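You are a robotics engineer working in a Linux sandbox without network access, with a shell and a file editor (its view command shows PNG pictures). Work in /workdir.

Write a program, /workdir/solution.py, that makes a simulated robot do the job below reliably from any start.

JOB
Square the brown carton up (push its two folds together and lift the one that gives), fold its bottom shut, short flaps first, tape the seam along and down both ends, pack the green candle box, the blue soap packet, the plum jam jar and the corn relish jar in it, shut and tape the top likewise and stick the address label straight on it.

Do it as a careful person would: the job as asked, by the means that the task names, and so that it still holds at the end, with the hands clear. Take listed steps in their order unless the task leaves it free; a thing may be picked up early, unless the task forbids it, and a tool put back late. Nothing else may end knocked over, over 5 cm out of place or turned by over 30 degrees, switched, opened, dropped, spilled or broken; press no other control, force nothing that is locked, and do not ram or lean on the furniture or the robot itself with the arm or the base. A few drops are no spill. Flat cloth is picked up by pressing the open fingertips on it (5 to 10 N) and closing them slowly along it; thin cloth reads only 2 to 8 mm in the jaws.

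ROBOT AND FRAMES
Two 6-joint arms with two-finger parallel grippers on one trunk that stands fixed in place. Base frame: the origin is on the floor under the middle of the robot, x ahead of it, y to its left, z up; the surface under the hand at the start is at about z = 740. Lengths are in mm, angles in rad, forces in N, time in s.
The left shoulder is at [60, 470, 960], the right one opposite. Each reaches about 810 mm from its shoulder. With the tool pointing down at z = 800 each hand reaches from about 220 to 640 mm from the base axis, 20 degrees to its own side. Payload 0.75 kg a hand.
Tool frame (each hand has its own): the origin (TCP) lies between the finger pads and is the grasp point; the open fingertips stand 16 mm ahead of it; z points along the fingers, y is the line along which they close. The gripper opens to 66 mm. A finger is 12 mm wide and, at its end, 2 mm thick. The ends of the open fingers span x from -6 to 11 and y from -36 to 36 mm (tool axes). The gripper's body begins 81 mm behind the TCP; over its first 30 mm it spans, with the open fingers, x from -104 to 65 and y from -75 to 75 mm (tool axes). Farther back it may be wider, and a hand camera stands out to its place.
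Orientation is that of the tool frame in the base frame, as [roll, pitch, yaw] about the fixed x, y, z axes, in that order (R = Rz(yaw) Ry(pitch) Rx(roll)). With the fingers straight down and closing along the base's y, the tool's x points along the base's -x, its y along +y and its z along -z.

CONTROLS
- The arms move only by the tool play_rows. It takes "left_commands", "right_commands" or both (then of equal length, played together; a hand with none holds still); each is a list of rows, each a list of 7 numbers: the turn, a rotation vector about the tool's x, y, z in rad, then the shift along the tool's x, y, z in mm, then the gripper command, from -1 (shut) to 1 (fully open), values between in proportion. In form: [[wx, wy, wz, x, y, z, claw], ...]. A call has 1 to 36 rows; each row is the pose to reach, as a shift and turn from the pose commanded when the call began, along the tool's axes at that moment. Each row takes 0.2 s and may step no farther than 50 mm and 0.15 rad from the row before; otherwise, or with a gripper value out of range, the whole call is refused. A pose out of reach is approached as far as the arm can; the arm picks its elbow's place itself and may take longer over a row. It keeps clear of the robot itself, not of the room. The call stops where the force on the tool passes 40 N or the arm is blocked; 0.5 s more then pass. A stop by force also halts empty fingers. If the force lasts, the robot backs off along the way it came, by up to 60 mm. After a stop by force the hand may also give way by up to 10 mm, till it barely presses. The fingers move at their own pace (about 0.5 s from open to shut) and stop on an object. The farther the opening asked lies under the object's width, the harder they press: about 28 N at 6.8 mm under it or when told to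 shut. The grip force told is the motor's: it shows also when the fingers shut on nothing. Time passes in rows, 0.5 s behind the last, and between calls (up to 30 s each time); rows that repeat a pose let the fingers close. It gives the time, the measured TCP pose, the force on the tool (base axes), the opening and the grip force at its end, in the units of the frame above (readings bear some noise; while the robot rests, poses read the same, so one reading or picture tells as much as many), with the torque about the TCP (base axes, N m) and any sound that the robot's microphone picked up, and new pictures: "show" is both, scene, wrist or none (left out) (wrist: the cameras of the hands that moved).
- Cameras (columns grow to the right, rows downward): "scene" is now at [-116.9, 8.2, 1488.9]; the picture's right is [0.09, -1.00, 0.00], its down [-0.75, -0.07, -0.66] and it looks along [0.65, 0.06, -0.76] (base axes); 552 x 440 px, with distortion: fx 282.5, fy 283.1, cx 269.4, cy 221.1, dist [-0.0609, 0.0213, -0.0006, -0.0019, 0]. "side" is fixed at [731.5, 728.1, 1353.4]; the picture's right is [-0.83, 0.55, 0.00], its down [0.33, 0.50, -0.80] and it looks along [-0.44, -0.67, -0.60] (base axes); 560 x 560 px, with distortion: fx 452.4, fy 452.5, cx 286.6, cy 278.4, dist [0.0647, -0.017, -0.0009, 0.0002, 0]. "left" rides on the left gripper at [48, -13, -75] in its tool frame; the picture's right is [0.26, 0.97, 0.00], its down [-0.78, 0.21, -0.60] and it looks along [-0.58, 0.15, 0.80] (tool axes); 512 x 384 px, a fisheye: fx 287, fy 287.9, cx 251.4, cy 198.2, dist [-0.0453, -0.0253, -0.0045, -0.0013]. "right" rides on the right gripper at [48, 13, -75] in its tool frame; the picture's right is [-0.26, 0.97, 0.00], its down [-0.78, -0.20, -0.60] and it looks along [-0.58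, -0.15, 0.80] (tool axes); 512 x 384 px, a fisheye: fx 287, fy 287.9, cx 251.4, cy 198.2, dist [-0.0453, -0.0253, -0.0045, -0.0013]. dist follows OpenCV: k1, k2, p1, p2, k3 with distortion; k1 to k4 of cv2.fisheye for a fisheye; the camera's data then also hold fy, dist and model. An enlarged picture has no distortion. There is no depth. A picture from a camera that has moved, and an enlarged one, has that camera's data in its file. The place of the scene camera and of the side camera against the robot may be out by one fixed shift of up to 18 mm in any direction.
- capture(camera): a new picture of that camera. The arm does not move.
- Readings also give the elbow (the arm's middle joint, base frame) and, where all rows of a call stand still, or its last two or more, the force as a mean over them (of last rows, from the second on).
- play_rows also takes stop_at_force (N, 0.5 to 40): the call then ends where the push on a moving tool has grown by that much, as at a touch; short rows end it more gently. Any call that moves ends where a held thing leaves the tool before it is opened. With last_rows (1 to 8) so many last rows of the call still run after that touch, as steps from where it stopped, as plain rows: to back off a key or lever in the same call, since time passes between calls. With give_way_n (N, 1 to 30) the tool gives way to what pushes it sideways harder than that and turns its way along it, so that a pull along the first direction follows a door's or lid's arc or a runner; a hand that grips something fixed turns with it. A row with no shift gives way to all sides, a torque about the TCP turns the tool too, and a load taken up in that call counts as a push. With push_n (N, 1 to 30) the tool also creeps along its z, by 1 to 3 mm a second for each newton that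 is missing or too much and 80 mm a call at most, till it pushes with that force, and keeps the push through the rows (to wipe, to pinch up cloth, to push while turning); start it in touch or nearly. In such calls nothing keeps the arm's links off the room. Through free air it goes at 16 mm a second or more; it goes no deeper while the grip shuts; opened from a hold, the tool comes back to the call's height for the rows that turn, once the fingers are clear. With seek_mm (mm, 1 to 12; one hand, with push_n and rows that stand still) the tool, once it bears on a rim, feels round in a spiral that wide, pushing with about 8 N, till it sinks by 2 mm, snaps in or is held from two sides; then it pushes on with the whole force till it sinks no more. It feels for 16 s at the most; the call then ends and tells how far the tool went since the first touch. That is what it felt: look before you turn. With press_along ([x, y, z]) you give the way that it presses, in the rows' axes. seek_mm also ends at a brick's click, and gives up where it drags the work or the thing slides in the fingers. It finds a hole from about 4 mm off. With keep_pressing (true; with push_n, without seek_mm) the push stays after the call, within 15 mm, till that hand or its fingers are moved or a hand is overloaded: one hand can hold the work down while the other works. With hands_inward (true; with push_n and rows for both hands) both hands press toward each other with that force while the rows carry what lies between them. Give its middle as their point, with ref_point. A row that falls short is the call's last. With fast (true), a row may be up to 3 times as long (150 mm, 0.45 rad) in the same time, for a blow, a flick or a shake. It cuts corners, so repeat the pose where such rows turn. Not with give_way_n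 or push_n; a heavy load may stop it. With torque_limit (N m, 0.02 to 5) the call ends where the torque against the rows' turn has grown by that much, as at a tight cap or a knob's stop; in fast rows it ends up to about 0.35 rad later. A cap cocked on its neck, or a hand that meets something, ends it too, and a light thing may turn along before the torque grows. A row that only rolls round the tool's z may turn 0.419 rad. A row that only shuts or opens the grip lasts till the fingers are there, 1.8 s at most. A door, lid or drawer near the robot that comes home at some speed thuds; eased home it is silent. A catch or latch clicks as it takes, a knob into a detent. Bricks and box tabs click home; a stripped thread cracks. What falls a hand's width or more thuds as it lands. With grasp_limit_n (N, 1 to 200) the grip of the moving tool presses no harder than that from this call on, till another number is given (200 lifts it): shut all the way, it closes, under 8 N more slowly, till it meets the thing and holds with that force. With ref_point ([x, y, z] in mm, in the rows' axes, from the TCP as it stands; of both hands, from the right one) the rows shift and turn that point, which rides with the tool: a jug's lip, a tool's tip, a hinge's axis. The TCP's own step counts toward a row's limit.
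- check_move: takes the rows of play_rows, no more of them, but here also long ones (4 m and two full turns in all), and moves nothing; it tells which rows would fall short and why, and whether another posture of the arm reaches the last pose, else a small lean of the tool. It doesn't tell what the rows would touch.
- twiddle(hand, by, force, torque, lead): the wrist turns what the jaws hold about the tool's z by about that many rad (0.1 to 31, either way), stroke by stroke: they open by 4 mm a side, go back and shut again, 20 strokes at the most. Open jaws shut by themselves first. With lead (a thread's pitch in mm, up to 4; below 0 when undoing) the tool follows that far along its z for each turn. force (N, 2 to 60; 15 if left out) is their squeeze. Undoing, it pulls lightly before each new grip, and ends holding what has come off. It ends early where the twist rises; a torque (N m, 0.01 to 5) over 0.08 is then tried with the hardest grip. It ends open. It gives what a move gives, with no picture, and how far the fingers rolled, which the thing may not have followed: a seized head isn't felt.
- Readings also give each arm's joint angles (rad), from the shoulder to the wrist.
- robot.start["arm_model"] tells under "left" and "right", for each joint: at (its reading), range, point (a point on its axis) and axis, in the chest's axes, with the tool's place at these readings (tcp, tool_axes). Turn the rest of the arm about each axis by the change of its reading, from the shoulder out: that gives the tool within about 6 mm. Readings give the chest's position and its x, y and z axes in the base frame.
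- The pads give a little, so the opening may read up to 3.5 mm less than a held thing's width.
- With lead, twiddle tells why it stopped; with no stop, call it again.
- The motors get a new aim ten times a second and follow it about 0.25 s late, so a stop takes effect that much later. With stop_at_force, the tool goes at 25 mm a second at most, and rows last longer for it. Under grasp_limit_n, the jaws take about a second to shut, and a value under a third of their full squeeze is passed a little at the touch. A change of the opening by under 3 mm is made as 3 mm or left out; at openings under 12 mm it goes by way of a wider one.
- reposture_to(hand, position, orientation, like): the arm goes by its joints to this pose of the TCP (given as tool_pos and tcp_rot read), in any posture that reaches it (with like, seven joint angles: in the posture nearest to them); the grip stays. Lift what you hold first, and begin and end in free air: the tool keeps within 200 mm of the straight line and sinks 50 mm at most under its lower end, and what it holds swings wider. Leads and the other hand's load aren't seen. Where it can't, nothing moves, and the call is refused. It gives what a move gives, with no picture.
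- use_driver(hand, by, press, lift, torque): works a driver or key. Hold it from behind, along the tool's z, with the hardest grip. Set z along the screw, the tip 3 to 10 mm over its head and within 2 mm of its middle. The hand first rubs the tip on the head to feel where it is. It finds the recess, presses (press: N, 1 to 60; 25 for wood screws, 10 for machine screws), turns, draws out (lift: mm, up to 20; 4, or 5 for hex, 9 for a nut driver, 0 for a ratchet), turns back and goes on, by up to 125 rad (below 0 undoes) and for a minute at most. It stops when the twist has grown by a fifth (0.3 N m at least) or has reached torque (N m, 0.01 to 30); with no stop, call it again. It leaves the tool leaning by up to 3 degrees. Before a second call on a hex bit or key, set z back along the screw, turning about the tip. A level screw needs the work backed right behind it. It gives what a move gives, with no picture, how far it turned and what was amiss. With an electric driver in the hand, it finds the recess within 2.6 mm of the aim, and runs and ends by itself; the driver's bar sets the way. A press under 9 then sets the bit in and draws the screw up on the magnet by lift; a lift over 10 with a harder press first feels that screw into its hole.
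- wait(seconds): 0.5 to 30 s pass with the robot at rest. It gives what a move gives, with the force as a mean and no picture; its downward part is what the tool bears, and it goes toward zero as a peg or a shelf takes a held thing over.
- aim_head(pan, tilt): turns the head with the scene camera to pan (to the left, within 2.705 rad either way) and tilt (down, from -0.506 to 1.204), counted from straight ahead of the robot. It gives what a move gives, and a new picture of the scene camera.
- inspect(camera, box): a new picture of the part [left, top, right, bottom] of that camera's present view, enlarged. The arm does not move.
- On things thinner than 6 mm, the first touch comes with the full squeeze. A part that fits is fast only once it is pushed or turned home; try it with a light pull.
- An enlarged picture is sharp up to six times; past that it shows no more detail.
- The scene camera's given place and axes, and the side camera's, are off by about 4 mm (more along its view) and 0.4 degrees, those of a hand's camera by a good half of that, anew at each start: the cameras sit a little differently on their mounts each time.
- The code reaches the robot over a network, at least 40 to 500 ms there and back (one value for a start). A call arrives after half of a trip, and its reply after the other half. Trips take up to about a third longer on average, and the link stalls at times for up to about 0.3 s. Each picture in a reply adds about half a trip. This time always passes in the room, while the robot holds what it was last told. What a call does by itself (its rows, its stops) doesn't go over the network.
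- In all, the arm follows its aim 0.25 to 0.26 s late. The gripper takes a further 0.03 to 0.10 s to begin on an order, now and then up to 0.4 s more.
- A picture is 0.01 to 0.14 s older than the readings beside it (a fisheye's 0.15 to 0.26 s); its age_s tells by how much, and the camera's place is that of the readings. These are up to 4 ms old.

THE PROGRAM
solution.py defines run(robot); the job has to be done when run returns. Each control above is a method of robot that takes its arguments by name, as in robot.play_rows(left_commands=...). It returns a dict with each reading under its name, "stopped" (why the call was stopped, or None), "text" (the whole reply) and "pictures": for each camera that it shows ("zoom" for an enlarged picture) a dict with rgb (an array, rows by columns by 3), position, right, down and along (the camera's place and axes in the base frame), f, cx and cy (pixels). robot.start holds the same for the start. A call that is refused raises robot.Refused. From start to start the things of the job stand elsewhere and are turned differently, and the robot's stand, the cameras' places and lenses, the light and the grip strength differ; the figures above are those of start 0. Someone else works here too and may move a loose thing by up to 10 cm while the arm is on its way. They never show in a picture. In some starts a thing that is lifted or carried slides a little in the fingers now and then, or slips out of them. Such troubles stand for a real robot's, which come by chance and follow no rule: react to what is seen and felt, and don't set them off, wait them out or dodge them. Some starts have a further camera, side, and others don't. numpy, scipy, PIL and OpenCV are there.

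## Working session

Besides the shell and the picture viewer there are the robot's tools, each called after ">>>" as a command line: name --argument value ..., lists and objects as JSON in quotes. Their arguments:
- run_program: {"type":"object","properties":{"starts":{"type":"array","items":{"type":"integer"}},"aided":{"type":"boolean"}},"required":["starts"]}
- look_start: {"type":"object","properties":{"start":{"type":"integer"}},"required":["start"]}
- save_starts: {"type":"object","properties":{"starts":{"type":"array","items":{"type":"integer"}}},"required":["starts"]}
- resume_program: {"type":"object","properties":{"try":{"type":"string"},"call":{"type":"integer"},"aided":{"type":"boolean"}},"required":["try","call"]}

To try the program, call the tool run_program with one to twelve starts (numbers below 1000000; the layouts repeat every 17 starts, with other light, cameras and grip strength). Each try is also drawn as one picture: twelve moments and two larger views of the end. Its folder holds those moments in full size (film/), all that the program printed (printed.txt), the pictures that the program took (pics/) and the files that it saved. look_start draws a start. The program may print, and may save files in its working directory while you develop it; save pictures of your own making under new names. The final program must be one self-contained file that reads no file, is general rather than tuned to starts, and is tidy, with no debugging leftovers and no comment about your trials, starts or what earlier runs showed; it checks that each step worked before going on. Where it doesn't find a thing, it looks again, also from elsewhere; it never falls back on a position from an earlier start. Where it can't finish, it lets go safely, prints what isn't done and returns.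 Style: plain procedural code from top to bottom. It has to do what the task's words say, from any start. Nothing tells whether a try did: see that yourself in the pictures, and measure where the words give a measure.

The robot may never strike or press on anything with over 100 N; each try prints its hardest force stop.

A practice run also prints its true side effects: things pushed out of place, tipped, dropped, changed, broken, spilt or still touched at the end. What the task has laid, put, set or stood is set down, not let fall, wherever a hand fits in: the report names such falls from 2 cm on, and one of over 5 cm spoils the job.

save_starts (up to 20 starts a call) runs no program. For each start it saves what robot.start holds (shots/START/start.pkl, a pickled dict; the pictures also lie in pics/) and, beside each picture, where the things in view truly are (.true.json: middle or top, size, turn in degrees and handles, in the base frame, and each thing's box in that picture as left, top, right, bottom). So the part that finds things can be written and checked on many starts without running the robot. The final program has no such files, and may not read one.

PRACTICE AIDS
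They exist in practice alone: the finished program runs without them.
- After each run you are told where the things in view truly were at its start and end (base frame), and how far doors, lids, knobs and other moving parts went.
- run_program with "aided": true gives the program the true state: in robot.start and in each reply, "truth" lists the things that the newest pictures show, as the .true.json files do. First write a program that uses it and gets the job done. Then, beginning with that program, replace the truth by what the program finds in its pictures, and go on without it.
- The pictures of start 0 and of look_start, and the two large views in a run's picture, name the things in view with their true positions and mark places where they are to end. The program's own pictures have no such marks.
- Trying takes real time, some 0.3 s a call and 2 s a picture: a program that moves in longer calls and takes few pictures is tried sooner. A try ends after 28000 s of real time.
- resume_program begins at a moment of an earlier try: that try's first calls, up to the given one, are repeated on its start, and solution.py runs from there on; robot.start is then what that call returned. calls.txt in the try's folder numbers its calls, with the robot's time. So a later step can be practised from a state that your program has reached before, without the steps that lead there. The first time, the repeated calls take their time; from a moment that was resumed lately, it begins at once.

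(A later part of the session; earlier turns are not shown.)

```bash
cd /workdir && cat core.py
```

```text
"""Make up a carton, pack it, tape it shut and label it.

Lengths are in mm and angles in degrees; only joint angles are in rad.
A key is what a hand is to reach: (position, axes, opening of the jaws).
"""
import cv2
import numpy as np
from scipy.spatial.transform import Rotation

HANDS = ('left', 'right')
SIDE = {'left': 1.0, 'right': -1.0}
X, Y, Z = np.eye(3)
TABLE = 740.0
OPEN = 66.0
LIMITS = np.array([[-3.0, 3.0], [-1.78, 1.19], [0.07, 3.07],
                   [-3.0, 3.0], [-1.80, 2.16], [-3.0, 3.0]])
ELBOW = np.array([59.55, 0.0, 300.0])
UPPER_ARM, FOREARM, HAND = np.linalg.norm(ELBOW), 300.0, 199.7
CRANK = np.arctan2(ELBOW[0], ELBOW[2])
STIFFNESS = np.array([150, 265, 265, 60, 90, 22])  # N m per rad

LINK = {}   # the robot and its last reply
ARM = {}    # for each hand: its aim, its command and what it carries
WORLD = {}  # what has been seen


class Trouble(Exception):
    """A step did not work."""


# ---------------------------------------------------------------- geometry

def sind(a):
    return np.sin(np.radians(a))


def cosd(a):
    return np.cos(np.radians(a))


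def unit(v):
    return np.asarray(v, float) / np.linalg.norm(v)


def turn(axis, degrees):
    return Rotation.from_rotvec(unit(axis) * np.radians(degrees)).as_matrix()


def about_z(rad):
    c, s = np.cos(rad), np.sin(rad)
    return np.array([[c, -s, 0], [s, c, 0], [0, 0, 1.0]])


def about_y(rad):
    c, s = np.cos(rad), np.sin(rad)
    return np.array([[c, 0, s], [0, 1.0, 0], [-s, 0, c]])


def rotvec(R):
    return Rotation.from_matrix(R).as_rotvec()


def angle_between(A, B):
    return np.degrees(np.arccos(np.clip((np.trace(A.T @ B) - 1) / 2, -1, 1)))


def wrap(degrees, period=360):
    return (degrees + period / 2) % period - period / 2


def heading(yaw):
    return np.array([cosd(yaw), sind(yaw), 0.0])


def yaw_of(v):
    return np.degrees(np.arctan2(v[1], v[0]))


def axes(z, y):
    """Tool axes with the fingers along z, closing as nearly as can be along y."""
    z = unit(z)
    y = unit(y - z * (y @ z))
    return np.column_stack([np.cross(y, z), y, z])


def leaning(toward, lean, flip=1):
    """Fingers down, tips leaning one way and side by side; flip=1 turns the camera that way."""
    return axes(toward * sind(lean) - Z * cosd(lean), flip * np.cross(toward, Z))


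def tips_at(point, R, opening, finger=0):
    """The key that puts one fingertip (finger=1 or -1, along y) or their middle at a point."""
    return point - R @ [2, finger * (opening / 2 + 1), 16], R, opening


def shifted(key, shift, opening=None):
    return key[0] + shift, key[1], key[2] if opening is None else opening


def blend(a, b, t):
    R = a[1] @ Rotation.from_rotvec(rotvec(a[1].T @ b[1]) * t).as_matrix()
    return a[0] + (b[0] - a[0]) * t, R, b[2]


def divide(paths, step, bend):
    """Cut paths that are played together into steps of at most that length and angle."""
    out = {h: [] for h in paths}
    for i in range(1, len(next(iter(paths.values())))):
        size = max(max(np.linalg.norm(p[i][0] - p[i - 1][0]) / step,
                       angle_between(p[i][1], p[i - 1][1]) / bend) for p in paths.values())
        n = max(1, int(np.ceil(size - 1e-6)))
        for h, p in paths.items():
            out[h] += [blend(p[i - 1], p[i], (j + 1) / n) for j in range(n)]
    return out


# -------------------------------------------------------------- kinematics

def shoulder(hand):
    return np.array([60.0, 470.0 * SIDE[hand], 960.0])


def forward(hand, q):
    s = -SIDE[hand]
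    waist = about_z(s * q[0])
    fore = waist @ about_y(q[1] + q[2])
    R = fore @ about_z(s * q[3]) @ about_y(q[4]) @ about_z(s * q[5])
    return shoulder(hand) + waist @ about_y(q[1]) @ ELBOW + FOREARM * fore[:, 2] + HAND * R[:, 2], R


def joint_margin(q):
    return min((q - LIMITS[:, 0]).min(), (LIMITS[:, 1] - q).min())


def postures(hand, position, R):
    """The joint angles, within their ranges, that give this pose."""
    s = -SIDE[hand]
    w = position - HAND * R[:, 2] - shoulder(hand)
    d = np.linalg.norm(w)
    if not 60 < d < UPPER_ARM + FOREARM - 1:
        return []
    waist = np.arctan2(w[1], w[0])
    pitch = np.arctan2(np.hypot(w[0], w[1]), w[2])
    upper = pitch - CRANK - np.arccos((UPPER_ARM**2 + d * d - FOREARM**2) / (2 * UPPER_ARM * d))
    fore = pitch + np.arccos((FOREARM**2 + d * d - UPPER_ARM**2) / (2 * FOREARM * d))
    M = (about_z(waist) @ about_y(fore)).T @ R
    found = [np.array([s * waist, upper, fore - upper, s * np.arctan2(k * M[1, 2], k * M[0, 2]),
                       k * np.arccos(np.clip(M[2, 2], -1, 1)),
                       s * np.arctan2(k * M[2, 1], -k * M[2, 0])]) for k in (1, -1)]
    return [q for q in found if joint_margin(q) > 0]


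def inverse(hand, position, R, near):
    return min(postures(hand, position, R), key=lambda q: np.abs(q - near).sum(), default=None)


def levers(hand, q):
    """How many metres the TCP moves for a radian of each joint."""
    return np.array([forward(hand, q + d)[0] for d in np.eye(6) / 1000]) - forward(hand, q)[0]


def softness(q):
    """How far each joint trails its command through friction, and how far it sags."""
    reach = UPPER_ARM * np.sin(q[1] + CRANK) + FOREARM * np.sin(q[1] + q[2])
    return (np.array([4, 11 + 0.021 * reach, 9.5, 4, 6, 4]) / 1000,
            np.array([0, 0.07 * (reach - 235), 0, 0, 3, 0]) / 1000)


# ---------------------------------------------------------------- readings

def joints(hand):
    return np.delete(np.array(LINK['reply'][hand + '_joint angles'], float), 2) + ARM[hand]['offset']


def reading(hand):
    reply = LINK['reply']
    return (np.array(reply[hand + '_tool_pos'], float),
            Rotation.from_euler('xyz', reply[hand + '_tcp_rot']).as_matrix())


def pose(hand):
    """Where the hand truly is: its reading, put right for the joints' offsets."""
    (position, R), true = reading(hand), forward(hand, joints(hand))
    read = forward(hand, joints(hand) - ARM[hand]['offset'])
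    return position + true[0] - read[0], true[1] @ read[1].T @ R


def gap(hand):
    return LINK['reply'][hand + '_finger_gap']


def aim(hand):
    return ARM[hand]['aim']


def lag(hand, direction):
    """How far the hand stays behind its aim: a measure of how hard it presses."""
    return (aim(hand)[0] - pose(hand)[0]) @ direction


def push(hand, direction):
    return -np.array(LINK['reply'][hand + '_contact_force']) @ direction


def give(hand, direction):
    """How many mm the hand gives way to a newton."""
    return 1000 * np.sum((levers(hand, ARM[hand]['q']) @ direction)**2 / STIFFNESS)


def read_posture(hand):
    q = inverse(hand, *pose(hand), joints(hand))
    return joints(hand) if q is None else q


# ------------------------------------------------------------------ motion

def adopt(hand):
    """Take the measured pose for the commanded one, as the robot does after a stop."""
    arm, q = ARM[hand], read_posture(hand)
    friction, sag = softness(q)
    arm.update(command=reading(hand), aim=(*pose(hand), arm['aim'][2]), q=q, target=q + arm['bias'],
               slack=np.clip((sag - arm['bias']) / friction, -1, 1))


def connect(robot):
    LINK.update(robot=robot, reply=robot.start)
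    for hand in HANDS:
        ARM[hand] = {'aim': (None, None, OPEN), 'bias': np.zeros(6), 'offset': np.zeros(6),
                     'friction': np.array([1, 1, 0.8, 1, 0.9, 1]), 'load': None, 'force': np.zeros(3)}
        adopt(hand)


def commands_for(hand, keys):
    """Commands that lead the soft joints through the keys, and the arm's state after them."""
    arm = dict(ARM[hand])
    out = [(*arm['command'], arm['aim'][2])]
    for position, R, opening in keys:
        q = inverse(hand, position, R, arm['q'])
        if q is None or np.abs(q - arm['q']).max() > 0.7:
            raise Trouble(f'the {hand} hand cannot reach {position.round()}')
        target = q + arm['bias']
        slack = np.clip(arm['slack'] + (target - arm['target']) / 0.001, -1, 1)
        arm.update(q=q, target=target, slack=slack, aim=(position, R, opening))
        friction, sag = softness(q)
        strain = levers(hand, q) @ arm['force'] / STIFFNESS if arm['force'].any() else 0
        lead = arm['friction'] * friction * slack - sag + strain
        out.append((*forward(hand, target - arm['offset'] + lead), opening))
    return out, arm


def play(keys, step=25.0, bend=6.0, **options):
    """Move through {hand: [key, ...]}, by at most step mm and bend degrees a row."""
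    count = max(len(k) for k in keys.values())
    wanted = divide({h: [aim(h), *k, *[k[-1]] * (count - len(k))] for h, k in keys.items()},
                    step, bend)
    planned = {h: commands_for(h, k) for h, k in wanted.items()}
    path = divide({h: p[0] for h, p in planned.items()}, 49.0, 8.45)
    total = len(next(iter(path.values())))
    size = int(np.ceil(total / np.ceil(total / 36)))
    ARM.update({h: p[1] for h, p in planned.items()})
    for first in range(0, total, size):
        rows = {}
        for h in path:
            p0, R0 = ARM[h]['command']
            part = path[h][first:first + size]
            rows[h + '_commands'] = [[*map(float, (*rotvec(R0.T @ R), *R0.T @ (p - p0))),
                                      float(np.clip(w / 33 - 1, -1, 1))] for p, R, w in part]
            ARM[h]['command'] = part[-1][:2]
        reply = LINK['reply'] = LINK['robot'].play_rows(**rows, **options)
        LINK['heard'] = LINK.get('heard', '') + ''.join(
            line for line in reply['text'].split('\n') if 'heard' in line)
        short = [h for h in path if h + ' hand out of reach' in reply['text']]
        for h in path if reply['stopped'] else short:
            adopt(h)
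        if short:
            raise Trouble(f'the {short[0]} hand fell short')
        if reply['stopped']:
            if 'held thing' not in reply['stopped'] or any(ARM[h]['load'] is not None for h in path):
                raise Trouble(reply['stopped'])
            row = first + int(reply['stopped'].split('row ')[1].split()[0].strip(':')) - 1
            return play({h: k[row * len(k) // total:] for h, k in wanted.items()},
                        step, bend, **options)


def move(hand, *keys, **options):
    play({hand: keys}, **options)


def nudge(hand, shift, opening=None, **options):
    move(hand, shifted(aim(hand), shift, opening), **options)


def withdraw(hand, distance, **options):
    nudge(hand, -distance * aim(hand)[1][:, 2], **options)


def jaws(hand, opening, **options):
    move(hand, *[shifted(aim(hand), 0, opening)] * 3, **options)


def settle(*hands):
    """Correct the joints until the hands stand where they are aimed.

    What a joint is off after it has turned back is half put down to its friction.
    """
    before = {h: ARM[h]['slack'] for h in hands}
    for _ in range(3):
        off = [h for h in hands if np.linalg.norm(pose(h)[0] - aim(h)[0]) > 1.6
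               or angle_between(pose(h)[1], aim(h)[1]) > 1.2]
        if not off:
            return
        for hand in off:
            arm, error = ARM[hand], ARM[hand]['q'] - read_posture(hand)
            error[np.abs(error) < 0.0015] = 0
            share, before[hand] = np.where(arm['slack'] * before[hand] < 0, 0.5, 0.05), arm['slack']
            bias = np.clip(arm['bias'] + (1 - share) * error, -0.04, 0.04)
            arm.update(friction=np.clip(arm['friction'] + share * error * arm['slack'] / softness(arm['q'])[0], 0.4, 1.5),
                       bias=bias, target=arm['q'] + bias, slack=np.where(error, np.sign(error), arm['slack']))
        play({h: [aim(h)] for h in off})


def rest(hand):
    """Aim at where the hand is, so that the joints' friction holds it there."""
    command = ARM[hand]['command']
    adopt(hand)
    ARM[hand].update(command=command, slack=np.zeros(6))
    move(hand, aim(hand))


def feel(directions, reach, step=3.0):
    """Step along {hand: direction} until each hand meets something; say whether they did."""
    def effort(hand):
        return np.array([lag(hand, directions[hand]) / 3.5, push(hand, directions[hand]) / 7])

    least = {h: effort(h) for h in directions}
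    for _ in range(int(reach / step)):
        play({h: [shifted(aim(h), step * directions[h])] for h in least})
        least = {h: np.minimum(e, effort(h)) for h, e in least.items()}
        for hand in [h for h, e in least.items() if (effort(h) - e).sum() > 1.5]:
            del least[hand]
            rest(hand)
        if not least:
            break
    return not least


def bear(hand, force, direction=-Z):
    """Press with that many newtons, also through the moves that follow, until ease is called."""
    for _ in range(6):
        lack = force - push(hand, direction)
        if abs(lack) < 2.5:
            return
        ARM[hand]['force'] = np.clip(ARM[hand]['force'] @ direction + 0.8 * lack, -20, force + 12) * direction
        move(hand, aim(hand))


def ease(*hands):
    for hand in hands:
        ARM[hand]['force'] = np.zeros(3)


# ---------------------------------------------------------------- planning

def block(centre, size, R=np.eye(3)):
    return np.asarray(centre, float), np.asarray(size, float) / 2, R


def distance_to_block(points, thing):
    centre, half, R = thing
    d = np.abs((points - centre) @ R) - half
    return np.linalg.norm(np.maximum(d, 0), axis=-1) + np.minimum(d.max(-1), 0)


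ROOM = {'table': block([500, 0, TABLE - 100], [2000, 3000, 200]),
        'stand': block([-5, 0, 790], [400, 1400, 116])}


def hand_balls(opening):
    """Balls (x, y, z, radius) that stand for the hand, in tool axes."""
    finger = ((-3, 2, 13, 3), (8, 2, 13, 3), (-5, 4, 0, 6), (9, 4, 0, 6), (-10, 7, -20, 8),
              (11, 7, -20, 8), (-17, 13, -42, 10), (13, 13, -42, 10), (0, 12, -62, 16))
    balls = [(x, s * (opening / 2 + y), z, r) for s in (1, -1) for x, y, z, r in finger]
    balls += [(x, s * y, -87, 14) for s in (1, -1) for x in (-10, 10) for y in (12, 37, 62)]
    balls += [(49, 0, -75, 16), (-45, 0, -110, 15), (-76, 0, -103, 25), (-100, 0, -103, 25),
              (0, 0, -122, 33), (0, 0, -160, 33), (0, 0, -200, 33)]
    return np.array(balls, float)


def arm_balls(hand, Q, opening):
    """Centres and radii of the balls that stand for the arm and its load in the postures Q."""
    Q, s = np.atleast_2d(Q), -SIDE[hand]
    upper = Rotation.from_euler('ZY', np.c_[s * Q[:, 0], Q[:, 1]])
    fore = Rotation.from_euler('ZY', np.c_[s * Q[:, 0], Q[:, 1] + Q[:, 2]])
    R = (fore * Rotation.from_euler('ZYZ', np.c_[s * Q[:, 3], Q[:, 4], s * Q[:, 5]])).as_matrix()
    elbow = (shoulder(hand) + upper.apply(ELBOW))[:, None]
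    wrist = elbow + fore.apply(FOREARM * Z)[:, None]
    balls = hand_balls(opening)
    if ARM[hand]['load'] is not None:
        balls = np.vstack([balls, ARM[hand]['load']])
    t = np.arange(1, 7)[None, :, None] / 6
    centres = [wrist + np.einsum('nij,mj->nmi', R, balls[:, :3] + HAND * Z),
               wrist + (elbow - wrist) * t, elbow + (shoulder(hand) - elbow) * t[:, :3]]
    return np.concatenate(centres, 1), np.r_[balls[:, 3], 40, 40, 28, 28, 30, 40, 35, 35, 35]


def clearances(hand, Q, opening, skip=()):
    """For each thing, how far the arm keeps from it in each of the postures Q."""
    centres, radii = arm_balls(hand, Q, opening)
    out = {}
    for name, thing in {**ROOM, **WORLD['blocks']}.items():
        if name not in skip:
            out[name] = (distance_to_block(centres, thing) - radii).min(1)
    if 'arm' not in skip:
        other = HANDS[hand == 'left']
        theirs, their_radii = arm_balls(other, ARM[other]['q'], aim(other)[2])
        d = np.linalg.norm(centres[:, :, None] - theirs, axis=3) - radii[:, None] - their_radii
        out['arm'] = d.min((1, 2)) - 10
    return out


def clearance(hand, Q, opening, skip=()):
    return np.min(list(clearances(hand, Q, opening, skip).values()), 0)


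def trace(hand, keys, q):
    """The postures along the keys from q on, or None where the arm cannot follow."""
    out = [q]
    for position, R, _ in divide({hand: keys}, 30, 7)[hand]:
        q = inverse(hand, position, R, out[-1])
        if q is None or np.abs(q - out[-1]).max() > 0.6:
            return None
        out.append(q)
    return np.array(out)


def rate(hand, options, skip=('carton', 'arm'), held=False):
    """Of some lists of keys, the one with most to spare: its marks, number and first posture.

    With held, the arm has to begin in the kind of posture that it has now.
    """
    found = [(-1000, None, None)]
    for i, keys in enumerate(options):
        for q in postures(hand, *keys[0][:2]):
            change = np.abs(q - ARM[hand]['q'])
            Q = None if held and change[3:].max() > 1.5 else trace(hand, keys, q)
            if Q is None:
                continue
            room = clearances(hand, Q, max(k[2] for k in keys), skip)
            room['table'] = 2.5 * room['table'] + 15
            room = np.min(list(room.values()))
            spare = min(0.2, *map(joint_margin, Q))
            bent = min(0.35, np.abs(Q[:, 4]).min(), 1.5 * (Q[:, 2].min() - CRANK))
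            found.append((50 * spare + 30 * bent + min(room, 15) - 0.25 * change.sum() - 0.1 * i, i, q))
    return max(found, key=lambda f: f[0])


def choose(hand, options, skip=('carton', 'arm'), held=False):
    _, number, q = rate(hand, options, skip, held)
    if q is None:
        raise Trouble(f'the {hand} hand cannot reach {options[0][0][0].round()}')
    return number, q


def room_along(hand, keys, thing):
    """How far the arm keeps from a thing along the keys."""
    Q = trace(hand, keys, choose(hand, [keys])[1])
    return clearances(hand, Q, max(k[2] for k in keys))[thing].min()


def joint_line(a, b):
    """Postures from a to b; while the wrist is nearly straight, it is the only joint to move."""
    nodes = [a, b]
    if a[4] * b[4] < 0 or abs(a[4]) < 0.1:
        q = a if abs(a[4]) < 0.25 else a + (b - a) * a[4] / (a[4] - b[4])
        nodes[1:1] = [np.r_[q[:4], np.clip(end[4], -0.25, 0.25), q[5]] for end in (a, b)]
    return np.vstack([np.linspace(p, q, int(np.abs(q - p).max() / 0.07) + 2)[1:] for p, q in zip(nodes, nodes[1:])])


def free_way(hand, goal, opening):
    """Postures that lead round the things to the goal posture."""
    start, rng, best = ARM[hand]['q'], np.random.default_rng(0), None
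    room_start, room_goal = clearance(hand, [start, goal], opening) - 2
    for i in range(500):
        spread = min(0.5, 0.1 + i / 300) * np.array([0.7, 0.6, 0.7, 1, 1, 1])
        vias = [np.clip(start + (goal - start) * t + rng.normal([0, -0.15, 0, 0, 0, 0], spread),
                        LIMITS[:, 0] + 0.1, LIMITS[:, 1] - 0.1)
                for t in ([], [0.5], [0.1, 0.9])[min(i, 1 + i % 2)]]
        nodes = [start, *vias, goal]
        path = np.vstack([joint_line(a, b) for a, b in zip(nodes, nodes[1:])])
        need = np.minimum(25, np.minimum(room_start + 60 * np.abs(path - start).max(1),
                                         room_goal + 60 * np.abs(path - goal).max(1)))
        lack = max(0, (need - clearance(hand, path, opening)).max())
        twist = np.abs(np.diff(path[:, 3]))[np.abs(path[1:, 4]) < 0.2].sum()
        cost = len(path) + 20 * lack + 8 * twist
        if best is None or cost < best[0]:
            best = cost, lack, path
        if best[1] == 0 and (i == 0 or i > 40):
            break
    if best[1] > 15:
        raise Trouble(f'no free way for the {hand} hand')
    return best[2]


def travel(hand, goal, opening, step=48):
    """Go round the things to the goal posture."""
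    ARM[hand]['bias'] = np.zeros(6)
    for _ in range(5):
        path = free_way(hand, goal, max(opening, aim(hand)[2]))
        try:
            move(hand, *[(*forward(hand, q), opening) for q in path], step=step, bend=8)
        except Trouble as trouble:
            if 'fell short' not in str(trouble):
                raise
        if np.abs(joints(hand) - goal).max() < 0.3:
            return
        ARM[hand]['q'] = read_posture(hand)
    raise Trouble(f'the {hand} arm does not take the posture')


def approach(options, look, skip=('carton', 'arm')):
    """Bring each hand to the start of its best list of keys, look again, and return the lists.

    options gives each hand a function that makes the lists from what was last seen.
    """
    for _ in range(4):
        picked = {}
        for hand, make in options.items():
            lists = make()
            picked[hand], q = choose(hand, lists, skip)
            travel(hand, q, lists[picked[hand]][0][2])
        look()
        keys = {hand: make()[picked[hand]] for hand, make in options.items()}
        if all(np.linalg.norm(k[0][0] - aim(h)[0]) < 18 for h, k in keys.items()):
            play({h: k[:1] for h, k in keys.items()})
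            settle(*keys)
            return keys
    raise Trouble('the work does not stay put')


def park(*hands):
    """Stand clear of the work and of the head camera's view."""
    for hand in hands:
        out = heading(15 * SIDE[hand])
        position = shoulder(hand) + 260 * out + 130 * Z
        q = max(postures(hand, position, leaning(out, 0, -1)), key=joint_margin)
        travel(hand, q, aim(hand)[2])
```

```bash
cd /workdir && cat model.py sight.py look1.py
```

```text
# --------------------------------------------------------------- the carton
# Carton axes: u runs along the long walls (away from the right arm), n across them
# (toward the left arm). A point (a, b, c) is counted from the middle of the upper opening.

LONG, SHORT, HIGH, FLAP, CARD = 240.0, 170.0, 101.0, 85.0, 3.5
RIM = {'standing': TABLE + FLAP + HIGH + 1, 'upright': TABLE + HIGH + 2}
GOODS = {'green candle box': (100, 40, 40), 'blue soap packet': (70, 45, 30),
         'plum jam jar': (52, 52, 67), 'corn relish jar': (52, 52, 67)}


def box_axes():
    u = WORLD['box']['u']
    return u, np.cross(Z, u)


def set_box(**changes):
    """Note how the carton is: its state, its middle on the table, u and the walls' angle."""
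    box = WORLD.setdefault('box', {})
    box.update(changes)
    box['middle'] = np.r_[box['middle'][:2], TABLE]
    u, n = box_axes()
    length = LONG + SHORT * abs(cosd(box['wall'])) + 2 * CARD
    width = SHORT * sind(box['wall']) + 2 * CARD
    if box['state'] == 'lying':
        size = np.array([length, HIGH + 2 * FLAP, width])
    else:
        folds = np.array(box['folds'])
        size = np.array([length, width - 2 * FLAP * min(0, *sind(folds)),
                         RIM[box['state']] - TABLE + FLAP * max(0, *cosd(folds))])
    WORLD['blocks']['carton'] = block(box['middle'] + Z * size[2] / 2, size, np.c_[u, n, Z])


def at(a, b, c):
    u, n = box_axes()
    return WORLD['box']['middle'] + a * u + b * n + (RIM[WORLD['box']['state']] - TABLE + c) * Z


def where(point):
    return np.array([*box_axes(), Z]) @ (point - at(0, 0, 0))


def on_long_flap(side, a, r, fold):
    """A point on a long flap's outer face, r from its crease; side=1 is the left arm's side."""
    return at(a, side * (SHORT / 2 + 1 - r * sind(fold) + 2 * cosd(fold)),
              r * cosd(fold) + 2 * sind(fold))


def on_short_flap(end, b, r, fold):
    """A point on a short flap's outer face, r from its crease; end=1 is the far end."""
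    return at(end * (LONG / 2 - r * sind(fold) + 2 * cosd(fold)), b,
              r * cosd(fold) + 2 * sind(fold) - 4)


def slanting(azimuth, lean, flip):
    """Fingers down, their tips leaning the way that is turned from u toward n by azimuth."""
    return leaning(turn(Z, azimuth) @ WORLD['box']['u'], lean, flip)


# ------------------------------------------------------------------- seeing
# A thing is modelled as convex parts, each an array of corners, and its outline is fitted to
# an evidence map: 1 where a picture has the thing's colour, -1 where not, 0 where it may be hidden.

def project(picture, points):
    d = (points - picture['position']) @ picture['axes']
    return picture['middle'] + picture['f'] * d[..., :2] / np.maximum(d[..., 2:], 20)


def on_plane(picture, pixels, height):
    flat = (np.asarray(pixels, float) - picture['middle']) / picture['f']
    rays = flat @ picture['axes'][:, :2].T + picture['axes'][:, 2]
    return picture['position'] + rays * (height - picture['position'][2]) / rays[..., 2:]


def develop(raw):
    """Free a picture of distortion and split it into redness, yellowness and brightness."""
    rgb, f, middle = np.asarray(raw['rgb']), raw['f'], np.array([raw['cx'], raw['cy']])
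    if raw.get('model') == 'fisheye':
        lens = np.array([[f, 0, middle[0]], [0, raw['fy'], middle[1]], [0, 0, 1.0]])
        f, middle = 260.0, np.array([340.0, 240.0])
        plain = np.array([[f, 0, middle[0]], [0, f, middle[1]], [0, 0, 1.0]])
        rgb = cv2.fisheye.undistortImage(rgb, lens, np.array(raw['dist'], float), None, plain, (680, 480))
    red, green, blue = cv2.split(np.log(cv2.GaussianBlur(rgb.astype(np.float32), (0, 0), 0.8) + 4))
    light = np.exp(np.maximum(np.maximum(red, green), blue))
    return {'position': np.array(raw['position'], float), 'f': f, 'middle': middle,
            'axes': np.c_[raw['right'], raw['down'], raw['along']], 'rgb': rgb, 'size': np.array(red.shape[::-1]),
            'red': red - green, 'yellow': green - blue, 'light': light / np.float32(np.percentile(light, 90))}


def ramp(value, zero, one):
    return np.clip((value - zero) / (one - zero), 0, 1).astype(np.float32)


def evidence(picture, likeness):
    """What is dark or colourful, and unlike the thing, may be in front of it."""
    red, yellow, light = picture['red'], picture['yellow'], picture['light']
    hidden = (light < np.where(yellow < 0.13, 0.52, 0.33)) | (abs(red - 0.18) > 0.24) | (yellow > 0.58)
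    hidden = cv2.morphologyEx((hidden & (likeness < 0.5)).astype(np.uint8), cv2.MORPH_OPEN, np.ones((5, 5)))
    return ((2 * likeness - 1) * (1 - cv2.dilate(hidden, np.ones((5, 5))))).astype(np.float32)


def sample(image, pixels):
    return cv2.remap(image, pixels.astype(np.float32), None, cv2.INTER_LINEAR)


def outline(picture, parts):
    """Points on the parts' joint outline, as weights on their corners, and its outward normals."""
    hulls, first = [], 0
    for part in parts:
        hulls.append(first + cv2.convexHull(project(picture, part).astype(np.float32), returnPoints=False)[:, 0])
        first += len(part)
    corners = np.vstack(parts)
    pixels = project(picture, corners)
    start, end = np.concatenate(hulls), np.concatenate([np.roll(h, -1) for h in hulls])
    along = pixels[end] - pixels[start]
    length = np.linalg.norm(along, axis=1) + 1e-6
    total = np.cumsum(np.minimum(length, 600))
    marks = np.arange(2, total[-1], 4)
    edge = np.searchsorted(total, marks)
    share = ((total[edge] - marks) / np.minimum(length, 600)[edge])[:, None]
    weights = np.eye(first)[start[edge]] * share + np.eye(first)[end[edge]] * (1 - share)
    normals = (along[:, ::-1] * [1, -1] / length[:, None])[edge]
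    beside = project(picture, weights @ corners)[:, None] + normals[:, None] * [[2.5], [5], [8]]
    outer = sample(1 - silhouette(picture, parts), beside).min(1) > 0.9
    return weights[outer], normals[outer]


def find_edges(signs, pixels, normals, reach):
    """How far along each normal the thing's edge lies, and how clear it is.

    An edge against what may hide the thing counts only where it lies outside the outline.
    """
    offsets = np.arange(-reach - 4, reach + 4.1, 0.5)
    sums = np.cumsum(sample(signs, pixels[:, None] + normals[:, None] * offsets[:, None]), 1)
    inside, outside = (sums[:, 8:-8] - sums[:, :-16]) / 8, (sums[:, 16:] - sums[:, 8:-8]) / 8
    offsets = offsets[8:-8] - 0.25
    filled = sums[:, 8:-8] - sums[:, [sums.shape[1] // 2]] > 1.4 * offsets
    clear = np.minimum(inside, 0.6 * (filled & (offsets > -1)) - outside)
    best = np.argmax((inside - outside) * (clear > 0.25) - 0.3 * abs(offsets) / reach, 1)
    return offsets[best], ramp(clear[np.arange(len(best)), best], 0.25, 0.6)


def fit(picture, signs, model, guess, spread, reaches=(24, 16, 10, 6, 4, 4)):
    """Fit model(x) to the evidence, with x about guess give or take spread.

    Returns x, its inverse covariance and the share of the outline in view that lies on an edge.
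    """
    guess, spread = np.array(guess, float), np.array(spread, float)
    x, certainty, match = guess, np.eye(len(guess)), 0
    for reach in reaches:
        weights, normals = outline(picture, model(x))
        if len(weights) < 8:
            return guess, np.diag(spread**-2), 0
        pixels, *moved = (project(picture, weights @ np.vstack(model(x + d)))
                          for d in (0, *np.diag(spread / 100)))
        slopes = 100 * np.sum((moved - pixels) * normals, -1).T
        miss, clear = find_edges(signs, pixels, normals, reach)
        step = np.zeros(len(x))
        for width in (reach / 2, reach / 3, reach / 5, reach / 5):
            trust = clear / (1 + ((miss - slopes @ step) / width)**2)**2 / 6
            certainty = slopes.T * trust @ slopes + np.eye(len(x))
            step = np.linalg.solve(certainty, slopes.T * trust @ miss + (guess - x) / spread)
        x = x + step * spread
        in_view = abs(sample(signs, pixels[:, None] + normals[:, None] * [[-3], [3]])).min(1) > 0
        match = np.sum(in_view * clear * (abs(miss - slopes @ step) < 2.5)) / (in_view.sum() + 8)
    return x, certainty / np.outer(spread, spread), match


def silhouette(picture, parts, scale=1.0):
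    image = np.zeros([int(n * scale) for n in picture['red'].shape], np.float32)
    for part in parts:
        pixels = np.round(((project(picture, part) + 0.5) * scale - 0.5) * 8).astype(np.int32)
        cv2.fillConvexPoly(image, cv2.convexHull(pixels), 1, shift=3)
    return image


def locate(picture, signs, model, guesses, spread, reach):
    """Slide each guess over the table by up to reach, then fit the best ones; x begins with the place.

    Returns x, the share of the outline that matches, and marks that grow with the area that does.
    """
    small = cv2.resize(signs, [n // 4 for n in signs.shape[::-1]], interpolation=cv2.INTER_AREA)

    def slide(x, reach):
        parts = model(x)
        centre = np.vstack(parts).mean(0)
        pad = int(min(80, reach * picture['f'] / np.linalg.norm(centre - picture['position']) / 4))
        shape = silhouette(picture, parts, 0.25)
        scores = cv2.matchTemplate(np.pad(small, pad), 1.6 * shape - 0.6 * cv2.dilate(shape, np.ones((5, 5))),
                                   cv2.TM_CCORR)
        _, score, _, best = cv2.minMaxLoc(scores)
        shift = on_plane(picture, project(picture, centre) + 4 * (np.array(best) - pad), centre[2]) - centre
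        return score, np.r_[x[:2] + shift[:2], x[2:]]

    slid = sorted((slide(np.array(x, float), reach) for x in guesses), key=lambda s: -s[0])
    fits = [fit(picture, signs, model, slide(x, reach / 4)[1], spread, (16, 10, 6, 4, 4)) for _, x in slid[:3]]
    return max(((x, match, slide(x, 0)[0] * (3 + match)) for x, _, match in fits), key=lambda f: f[2])


# ------------------------------------------------------ what things look like

CUBE = np.array([(i, j, k) for i in (0, 1) for j in (0, 1) for k in (0, 1)], float)


def carton_parts(state, x):
    """x: middle, yaw, the walls' angle, then the folds of the upper and of the lower flaps.

    The flaps are counted front, far, back, near.
    """
    u, wall = heading(x[3]), x[4]
    if state == 'lying':
        frame, height = np.c_[u, -Z, np.cross(Z, u)], CARD + SHORT / 2 * sind(wall)
    else:
        frame, height = np.c_[u, np.cross(Z, u), Z], RIM[state] - TABLE - HIGH / 2
    corners = [LONG / 2 * i * X + SHORT / 2 * j * heading(wall) for i, j in ((-1, 1), (1, 1), (1, -1), (-1, -1))]
    parts = []
    for i, corner in enumerate(corners):
        side = corners[(i + 1) % 4] - corner
        along = unit(side)
        out, crease = np.array([-along[1], along[0], 0]), HIGH / 2 + 1 - 4 * (i % 2)
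        parts.append(corner - crease * Z + CUBE @ [side, CARD * out, 2 * crease * Z])
        for up, fold in ((Z, x[5 + i]), (-Z, x[9 + i])):
            flap, face = up * cosd(fold) - out * sind(fold), out * cosd(fold) + up * sind(fold)
            parts.append(corner + CARD * along + crease * up + CARD / 2 * (out - face)
                         + CUBE @ [side - 2 * CARD * along, CARD * face, FLAP * flap])
    return list(np.array(parts) @ frame.T + x[:3] + height * Z)


def slab(low, high):
    return low + CUBE * np.subtract(high, low)


def drum(x, y, radius, low, high):
    return np.array([(x + radius * cosd(a), y + radius * sind(a), z) for a in range(0, 360, 15) for z in (low, high)])


def like_card(p):
    """Card is redder than the table, in sun and shade; by how much depends on the camera."""
    hue = p['red'] - p['yellow'] / 3
    plain = hue[(abs(p['yellow'] - 0.33) < 0.17) & (abs(p['red'] - 0.22) < 0.19) & (p['light'] > 0.33)]
    table, card = 0.045, 0.165
    for _ in range(4):
        table, card = (np.median(np.append(plain[abs(plain - c) < 0.05], c)) for c in (table, card))
    step = max(card - table, 0.08)
    return (ramp(hue, table + 0.2 * step, table + 0.8 * step) * (p['red'] > table + 0.09)
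            * (hue < card + 0.13) * (p['yellow'] < 0.6) * (p['light'] > 0.3))


def like_flat_card(p):
    """Lit evenly, card can be told from the table's wooden rim, which is yellower."""
    likeness, yellow = like_card(p), cv2.blur(p['yellow'], (3, 3))
    usual = np.median(np.append(yellow[likeness > 0.9], 0.35))
    return likeness * ramp(yellow, usual + 0.08, usual + 0.04)


def like_red(p):
    return ramp(p['red'] - p['yellow'] / 2, 0.3, 0.55)


def like_tape(p):
    return np.minimum(ramp(p['yellow'], 0.45, 0.7), ramp(p['red'], 0.25, 0.42))


def like_paper(p):
    white = np.minimum(ramp(p['yellow'], 0.2, 0.11), ramp(p['light'], 0.35, 0.65))
    return cv2.morphologyEx(white, cv2.MORPH_CLOSE, np.ones((7, 7)))


def like_leaflet(p):
    palest = np.percentile(p['yellow'][p['light'] > np.median(p['light'])], 10)
    pale = ramp(cv2.blur(p['yellow'], (3, 3)), palest + 0.07, palest + 0.02) * (p['light'] > 0.45)
    return cv2.morphologyEx(pale, cv2.MORPH_CLOSE, np.ones((5, 5)))


# For each thing: its parts about its middle, the middle's height, and how like it a pixel is.
LOOKS = {
    'red tape gun': ([slab((-153, -28, -17), (-30, -6, 13)), drum(32, 8, 54, -24, 24), drum(141, -50.5, 12, -24, 16)],
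                     29, lambda p: np.maximum(like_red(p), like_tape(p))),
    'leaflet': ([slab((-164, -210, -1), (164, 210, 1)) @ turn(Y, -54).T], 133, like_leaflet),
    'address label': ([slab((-38, -57, 0), (38, 57, 0.3))], 75, like_paper),
    'green candle box': ([slab((-50, -20, -20), (50, 20, 20))], 20,
                         lambda p: np.minimum(ramp(p['red'], 0.05, -0.2), ramp(p['yellow'], -0.2, -0.05))),
    'blue soap packet': ([slab((-35, -22.5, -15), (35, 22.5, 15))], 15,
                         lambda p: np.minimum(ramp(p['red'], 0.05, -0.2), ramp(p['yellow'], 0.05, -0.15))),
    'plum jam jar': ([drum(0, 0, 25, 23, 33.5), drum(0, 0, 24.5, -29, 20)], 33.5,
                     lambda p: ramp(p['red'] - p['yellow'] / 2, 0.14, 0.36)),
    'corn relish jar': ([drum(0, 0, 25, 23, 33.5), drum(0, 0, 24.5, -29, 20)], 33.5,
                        lambda p: np.minimum(ramp(p['yellow'] - p['red'], 0.14, 0.3), ramp(abs(p['red'] - 0.18), 0.28, 0.18))),
}


def thing_parts(name, x):
    """x: the middle's place on the table and the yaw."""
    return [part @ about_z(np.radians(x[2])).T + [x[0], x[1], TABLE + LOOKS[name][1]] for part in LOOKS[name][0]]


# ------------------------------------------------------------------ looking

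ERRORS = {'left': np.zeros(12), 'right': np.zeros(12), 'scene': np.zeros(6)}


def spin(degrees):
    return Rotation.from_rotvec(np.radians(degrees)).as_matrix()


def moved(picture, pivot, change):
    """The picture with its camera shifted by change[:3] and turned about a pivot by change[3:]."""
    R = spin(change[3:])
    return {**picture, 'position': pivot + change[:3] + R @ (picture['position'] - pivot),
            'axes': R @ picture['axes']}


def influences(hand, q):
    """How a hand's camera shifts and turns for a degree of each joint, and for errors of its mount."""
    position, R = forward(hand, q)
    columns = [10 * np.r_[p - position, np.degrees(rotvec(M @ R.T))]
               for p, M in (forward(hand, q + d) for d in np.radians(np.eye(6) / 10))]
    return np.c_[np.array(columns).T, np.kron(np.eye(2), R)]


def glance(hand):
    LINK['reply'] = LINK['robot'].wait(seconds=0.5)
    reply = LINK['robot'].capture(camera=hand)
    return moved(develop(reply['pictures'][hand]), reading(hand)[0], influences(hand, joints(hand)) @ ERRORS[hand])


def zoom(point, half):
    """An enlarged picture from the head, half mm to either side of a point."""
    view = WORLD['view']
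    size = view['size']
    reach = half * view['f'] / ((point - view['position']) @ view['axes'][:, 2]) * size / size[0]
    centre = np.clip(project(view, point), reach, size - 1 - reach)
    reply = LINK['robot'].inspect(camera='scene', box=[int(v) for v in (*centre - reach, *centre + reach)])
    picture = develop(reply['pictures']['zoom'])
    return moved(picture, picture['position'], ERRORS['scene'])


def viewing_postures(hand, count):
    """Postures as unlike as may be, from which a hand's camera sees the flat carton."""
    rng, found = np.random.default_rng(1), []
    mount, view = np.array([48, -13 * SIDE[hand], -75]), axes([-0.58, 0.15 * SIDE[hand], 0.8], Y)
    for _ in range(600):
        ray = unit([*rng.normal(0, 0.4, 2), -1])
        R = axes(ray, rng.normal(size=3)) @ view.T
        position = WORLD['box']['middle'] - 330 * ray - R @ mount
        found += [q for q in postures(hand, position, R)
                  if position[0] > 250 and joint_margin(q) > 0.3 and q[4] > 0.4 and abs(q[3]) < 1.7 and q[2] > 0.7]
    found = np.array(found)
    room = clearance(hand, found, OPEN, ('arm',))
    found = found[room >= min(50, np.median(room))]
    picked = [found[0]]
    while len(picked) < count:
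        picked.append(found[np.argmax(np.min([np.linalg.norm((found - q) / found.std(0), axis=1) for q in picked], 0))])
    return sorted(picked, key=lambda q: q[5])


def camera_error(picture, pivot, parts, guess, doubt):
    """How the camera would have to be moved to see the carton where it was thought to be."""
    return fit(picture, evidence(picture, like_flat_card(picture)),
               lambda x: list((np.array(parts) - pivot - x[:3]) @ spin(x[3:]) + pivot),
               guess, [40, 40, 40, 6, 6, 6], [reach for reach in (40, 30, 20, 12, 8, 5, 4, 4) if reach <= doubt])


def solve_errors(views, parts):
    """Put what the cameras see down to the joints' offsets, the mounts and the carton's own place."""
    columns = {'left': slice(0, 12), 'right': slice(12, 24), 'scene': slice(24, 30)}
    spread = np.array([0.7, 0.2, 0.2, 2, 2, 2, 2, 2, 2, 0.3, 0.3, 0.3] * 2 + [8, 8, 8, 0.3, 0.3, 0.3, 50, 50, 5])
    errors = np.zeros(33)
    for doubt in (40, 20, 8):
        normal, right, good = np.diag(spread**-2), np.zeros(33), []
        for camera, picture, pivot, influence in views:
            slopes = np.zeros((6, 33))
            slopes[:, columns[camera]] = influence
            slopes[:, 30:] = -np.c_[np.eye(6)[:, :2], np.r_[np.radians(np.cross(Z, pivot - WORLD['box']['middle'])), Z]]
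            error, certainty, match = camera_error(picture, pivot, parts, slopes @ errors, doubt)
            if doubt == 8: log('   view', camera, error, error - slopes @ errors, round(match, 2))
            if match > 0.6:
                certainty = np.linalg.inv(np.linalg.inv(certainty) + np.diag([0.5, 0.5, 0.5, 0.15, 0.15, 0.15])**2)
                normal += slopes.T @ certainty @ slopes
                right += slopes.T @ certainty @ error
                good.append(camera)
        errors = np.linalg.solve(normal, right)
    if min(good.count(hand) for hand in HANDS) < 3:
        raise Trouble('the cameras do not agree on the carton')
    return {camera: errors[part] for camera, part in columns.items()}


def calibrate():
    """Each hand's camera and the head look at the flat carton, so that all three agree on places."""
    middle, views = WORLD['box']['middle'], []
    for hand in HANDS:
        for q in viewing_postures(hand, 5):
            travel(hand, q, OPEN)
            views.append((hand, glance(hand), reading(hand)[0], influences(hand, joints(hand))))
        park(hand)
    picture = look_at_carton()
    if np.linalg.norm(WORLD['box']['middle'] - middle) > 4:
        raise Trouble('the carton was moved')
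    views.append(('scene', picture, picture['position'], np.eye(6)))
    ERRORS.update(solve_errors(views, carton_parts('lying', carton_guess())))
    for hand in HANDS:
        offset = ARM[hand]['offset'] = np.radians(ERRORS[hand][:6])
        q = ARM[hand]['q'] + offset
        ARM[hand].update(q=q, target=ARM[hand]['target'] + offset, aim=(*forward(hand, q), OPEN))
    look_at_carton()
    look_at_goods()
    look_at('address label')
    look_for(['leaflet'], WORLD['things']['leaflet'][0], 340)


def carton_guess(yaw=0, wall=0):
    box = WORLD['box']
    return np.r_[box['middle'], yaw_of(box['u']) + yaw, box['wall'] + wall, box['folds'],
                 [90 * (box['state'] == 'upright')] * 4]


def find_carton(picture, yaws, walls, reach):
    state, flat = WORLD['box']['state'], WORLD['box']['wall'] < 5 and walls == (0,)
    upper, lower = {'lying': (1, 1), 'standing': (10, 4), 'upright': (12, 0.1)}[state]
    spread = [30, 30, 0.1 if state == 'lying' else 1, 10, 0.1 if flat else 2 if state == 'upright' else 10,
              *[upper] * 4, *[lower] * 4]
    likeness = like_flat_card(picture) if flat else like_card(picture)
    return locate(picture, evidence(picture, likeness), lambda x: carton_parts(state, x),
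                  [carton_guess(yaw, wall) for yaw in yaws for wall in walls], spread, reach)


def look_at_carton(yaws=(0, -12, 12), walls=(0,), reach=130):
    for half in (290, 380, 480):
        picture = zoom(WORLD['blocks']['carton'][0], half)
        x, match, _ = find_carton(picture, yaws, walls, reach)
        saw_carton(x, match)
        if match > 0.5:
            set_box(middle=x[:2], u=heading(x[3]), wall=x[4])
            return picture
        yaws, walls, reach = range(-48, 49, 12), (0, -20, 20), reach + 60
    raise Trouble('the carton is not to be seen')


def likeliest(picture, changes, yaws=(0,)):
    """Of some changes that may have come over the carton, the one that a picture bears out best."""
    before, marks = WORLD['box'], []
    for change in changes:
        WORLD['box'] = {**before, **change}
        marks.append(find_carton(picture, yaws, (0,), 30 * len(yaws))[2])
    WORLD['box'] = before
    log('   marks', np.round(marks))
    return changes[int(np.argmax(marks))]


def set_thing(name, x):
    centre, R = np.array([x[0], x[1], TABLE + LOOKS[name][1]]), turn(Z, x[2])
    WORLD['things'][name] = centre, x[2]
    if name == 'address label':
        WORLD['blocks']['feeder'] = block(centre + R @ [0, 14, -37], [120, 142, 78], R)
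    elif name == 'leaflet':
        WORLD['blocks'][name] = block(centre + R @ turn(Y, -54) @ [0, 0, -30], [336, 426, 66], R @ turn(Y, -54))
    else:
        WORLD['blocks'][name] = block(centre, GOODS.get(name, (307, 125, 58)), R)


def find(picture, name, place, yaws, reach):
    """Look for a thing round a place in a picture, note it if it is there, and say how well it matches."""
    likeness = LOOKS[name][2](picture)
    signs = 2 * likeness - 1 if name == 'address label' else evidence(picture, likeness)
    if 'jar' in name:
        centre, yaw = WORLD['things']['red tape gun']
        signs = np.minimum(signs, 1 - silhouette(picture, thing_parts('red tape gun', [*centre[:2], yaw])))
    x, match, _ = locate(picture, signs, lambda x: thing_parts(name, x), [(*place[:2], yaw) for yaw in yaws],
                         [30, 30, 0.1 if 'jar' in name else 15], reach)
    saw_thing(name, x, match)
    if match > 0.3:
        set_thing(name, x)
    return match


def turns_of(name, yaw):
    return [0] if 'jar' in name else yaw + np.arange(-80, 81, 16) / (1.6 if name in ('leaflet', 'address label') else 1)


def look_for(names, place, half, yaw=0):
    """Find things with the head camera, in ever wider views."""
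    for wider in (1, 1.35, 1.8):
        picture = zoom(place, wider * half)
        names = [name for name in names if find(picture, name, place, turns_of(
            name, WORLD['things'].get(name, (place, yaw))[1]), 1.2 * wider * half) <= 0.3]
        if not names:
            return
    raise Trouble(f'the {names[0]} is not to be seen')


def look_at(name):
    look_for([name], WORLD['things'][name][0], 260 if name == 'red tape gun' else 180)


def look_at_goods():
    names = [name for name in ('red tape gun', *GOODS) if name in WORLD['blocks']]
    places = np.array([WORLD['things'][name][0] for name in names])
    look_for(names, (places.min(0) + places.max(0)) / 2, 300)


def look_from_hand(name):
    """Where the left hand's camera does not see a thing close by, the head looks for it."""
    centre, yaw = WORLD['things'][name]
    match = find(glance('left'), name, centre, [yaw], 30)
    if match < (0.3 if np.linalg.norm(WORLD['things'][name][0] - centre) < 12 else 0.6):
        set_thing(name, [*centre[:2], yaw])
        if WORLD.pop('confirmed', None) != name:
            park('left')
            look_at_goods()
            WORLD['confirmed'] = np.linalg.norm(WORLD['things'][name][0] - centre) < 8 and name


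def choose_station():
    WORLD['station'] = np.array([np.clip(WORLD['box']['middle'][0] - 55, 365, 392), 5, TABLE])


def survey():
    """Find everything on the table."""
    WORLD.update(blocks={}, things={})
    park(*HANDS)
    view = develop(LINK['robot'].aim_head(pan=0.0, tilt=0.9)['pictures']['scene'])
    WORLD['view'] = {key: view[key] for key in ('position', 'axes', 'f', 'middle', 'size')}
    set_box(state='lying', middle=on_plane(view, view['middle'] + [0, 20], TABLE), u=Y, wall=2.2, folds=[0, 0, 0, 0])
    look_at_carton(range(-30, 31, 15), reach=250)
    look_at_carton()
    middle = WORLD['box']['middle']
    look_for(['red tape gun', *GOODS], middle + [60, 390, 0], 340, -90)
    look_for(['address label'], middle + [100, -300, 75], 260, -90)
    look_for(['leaflet'], middle + [360, 0, 130], 420)
    choose_station()
```

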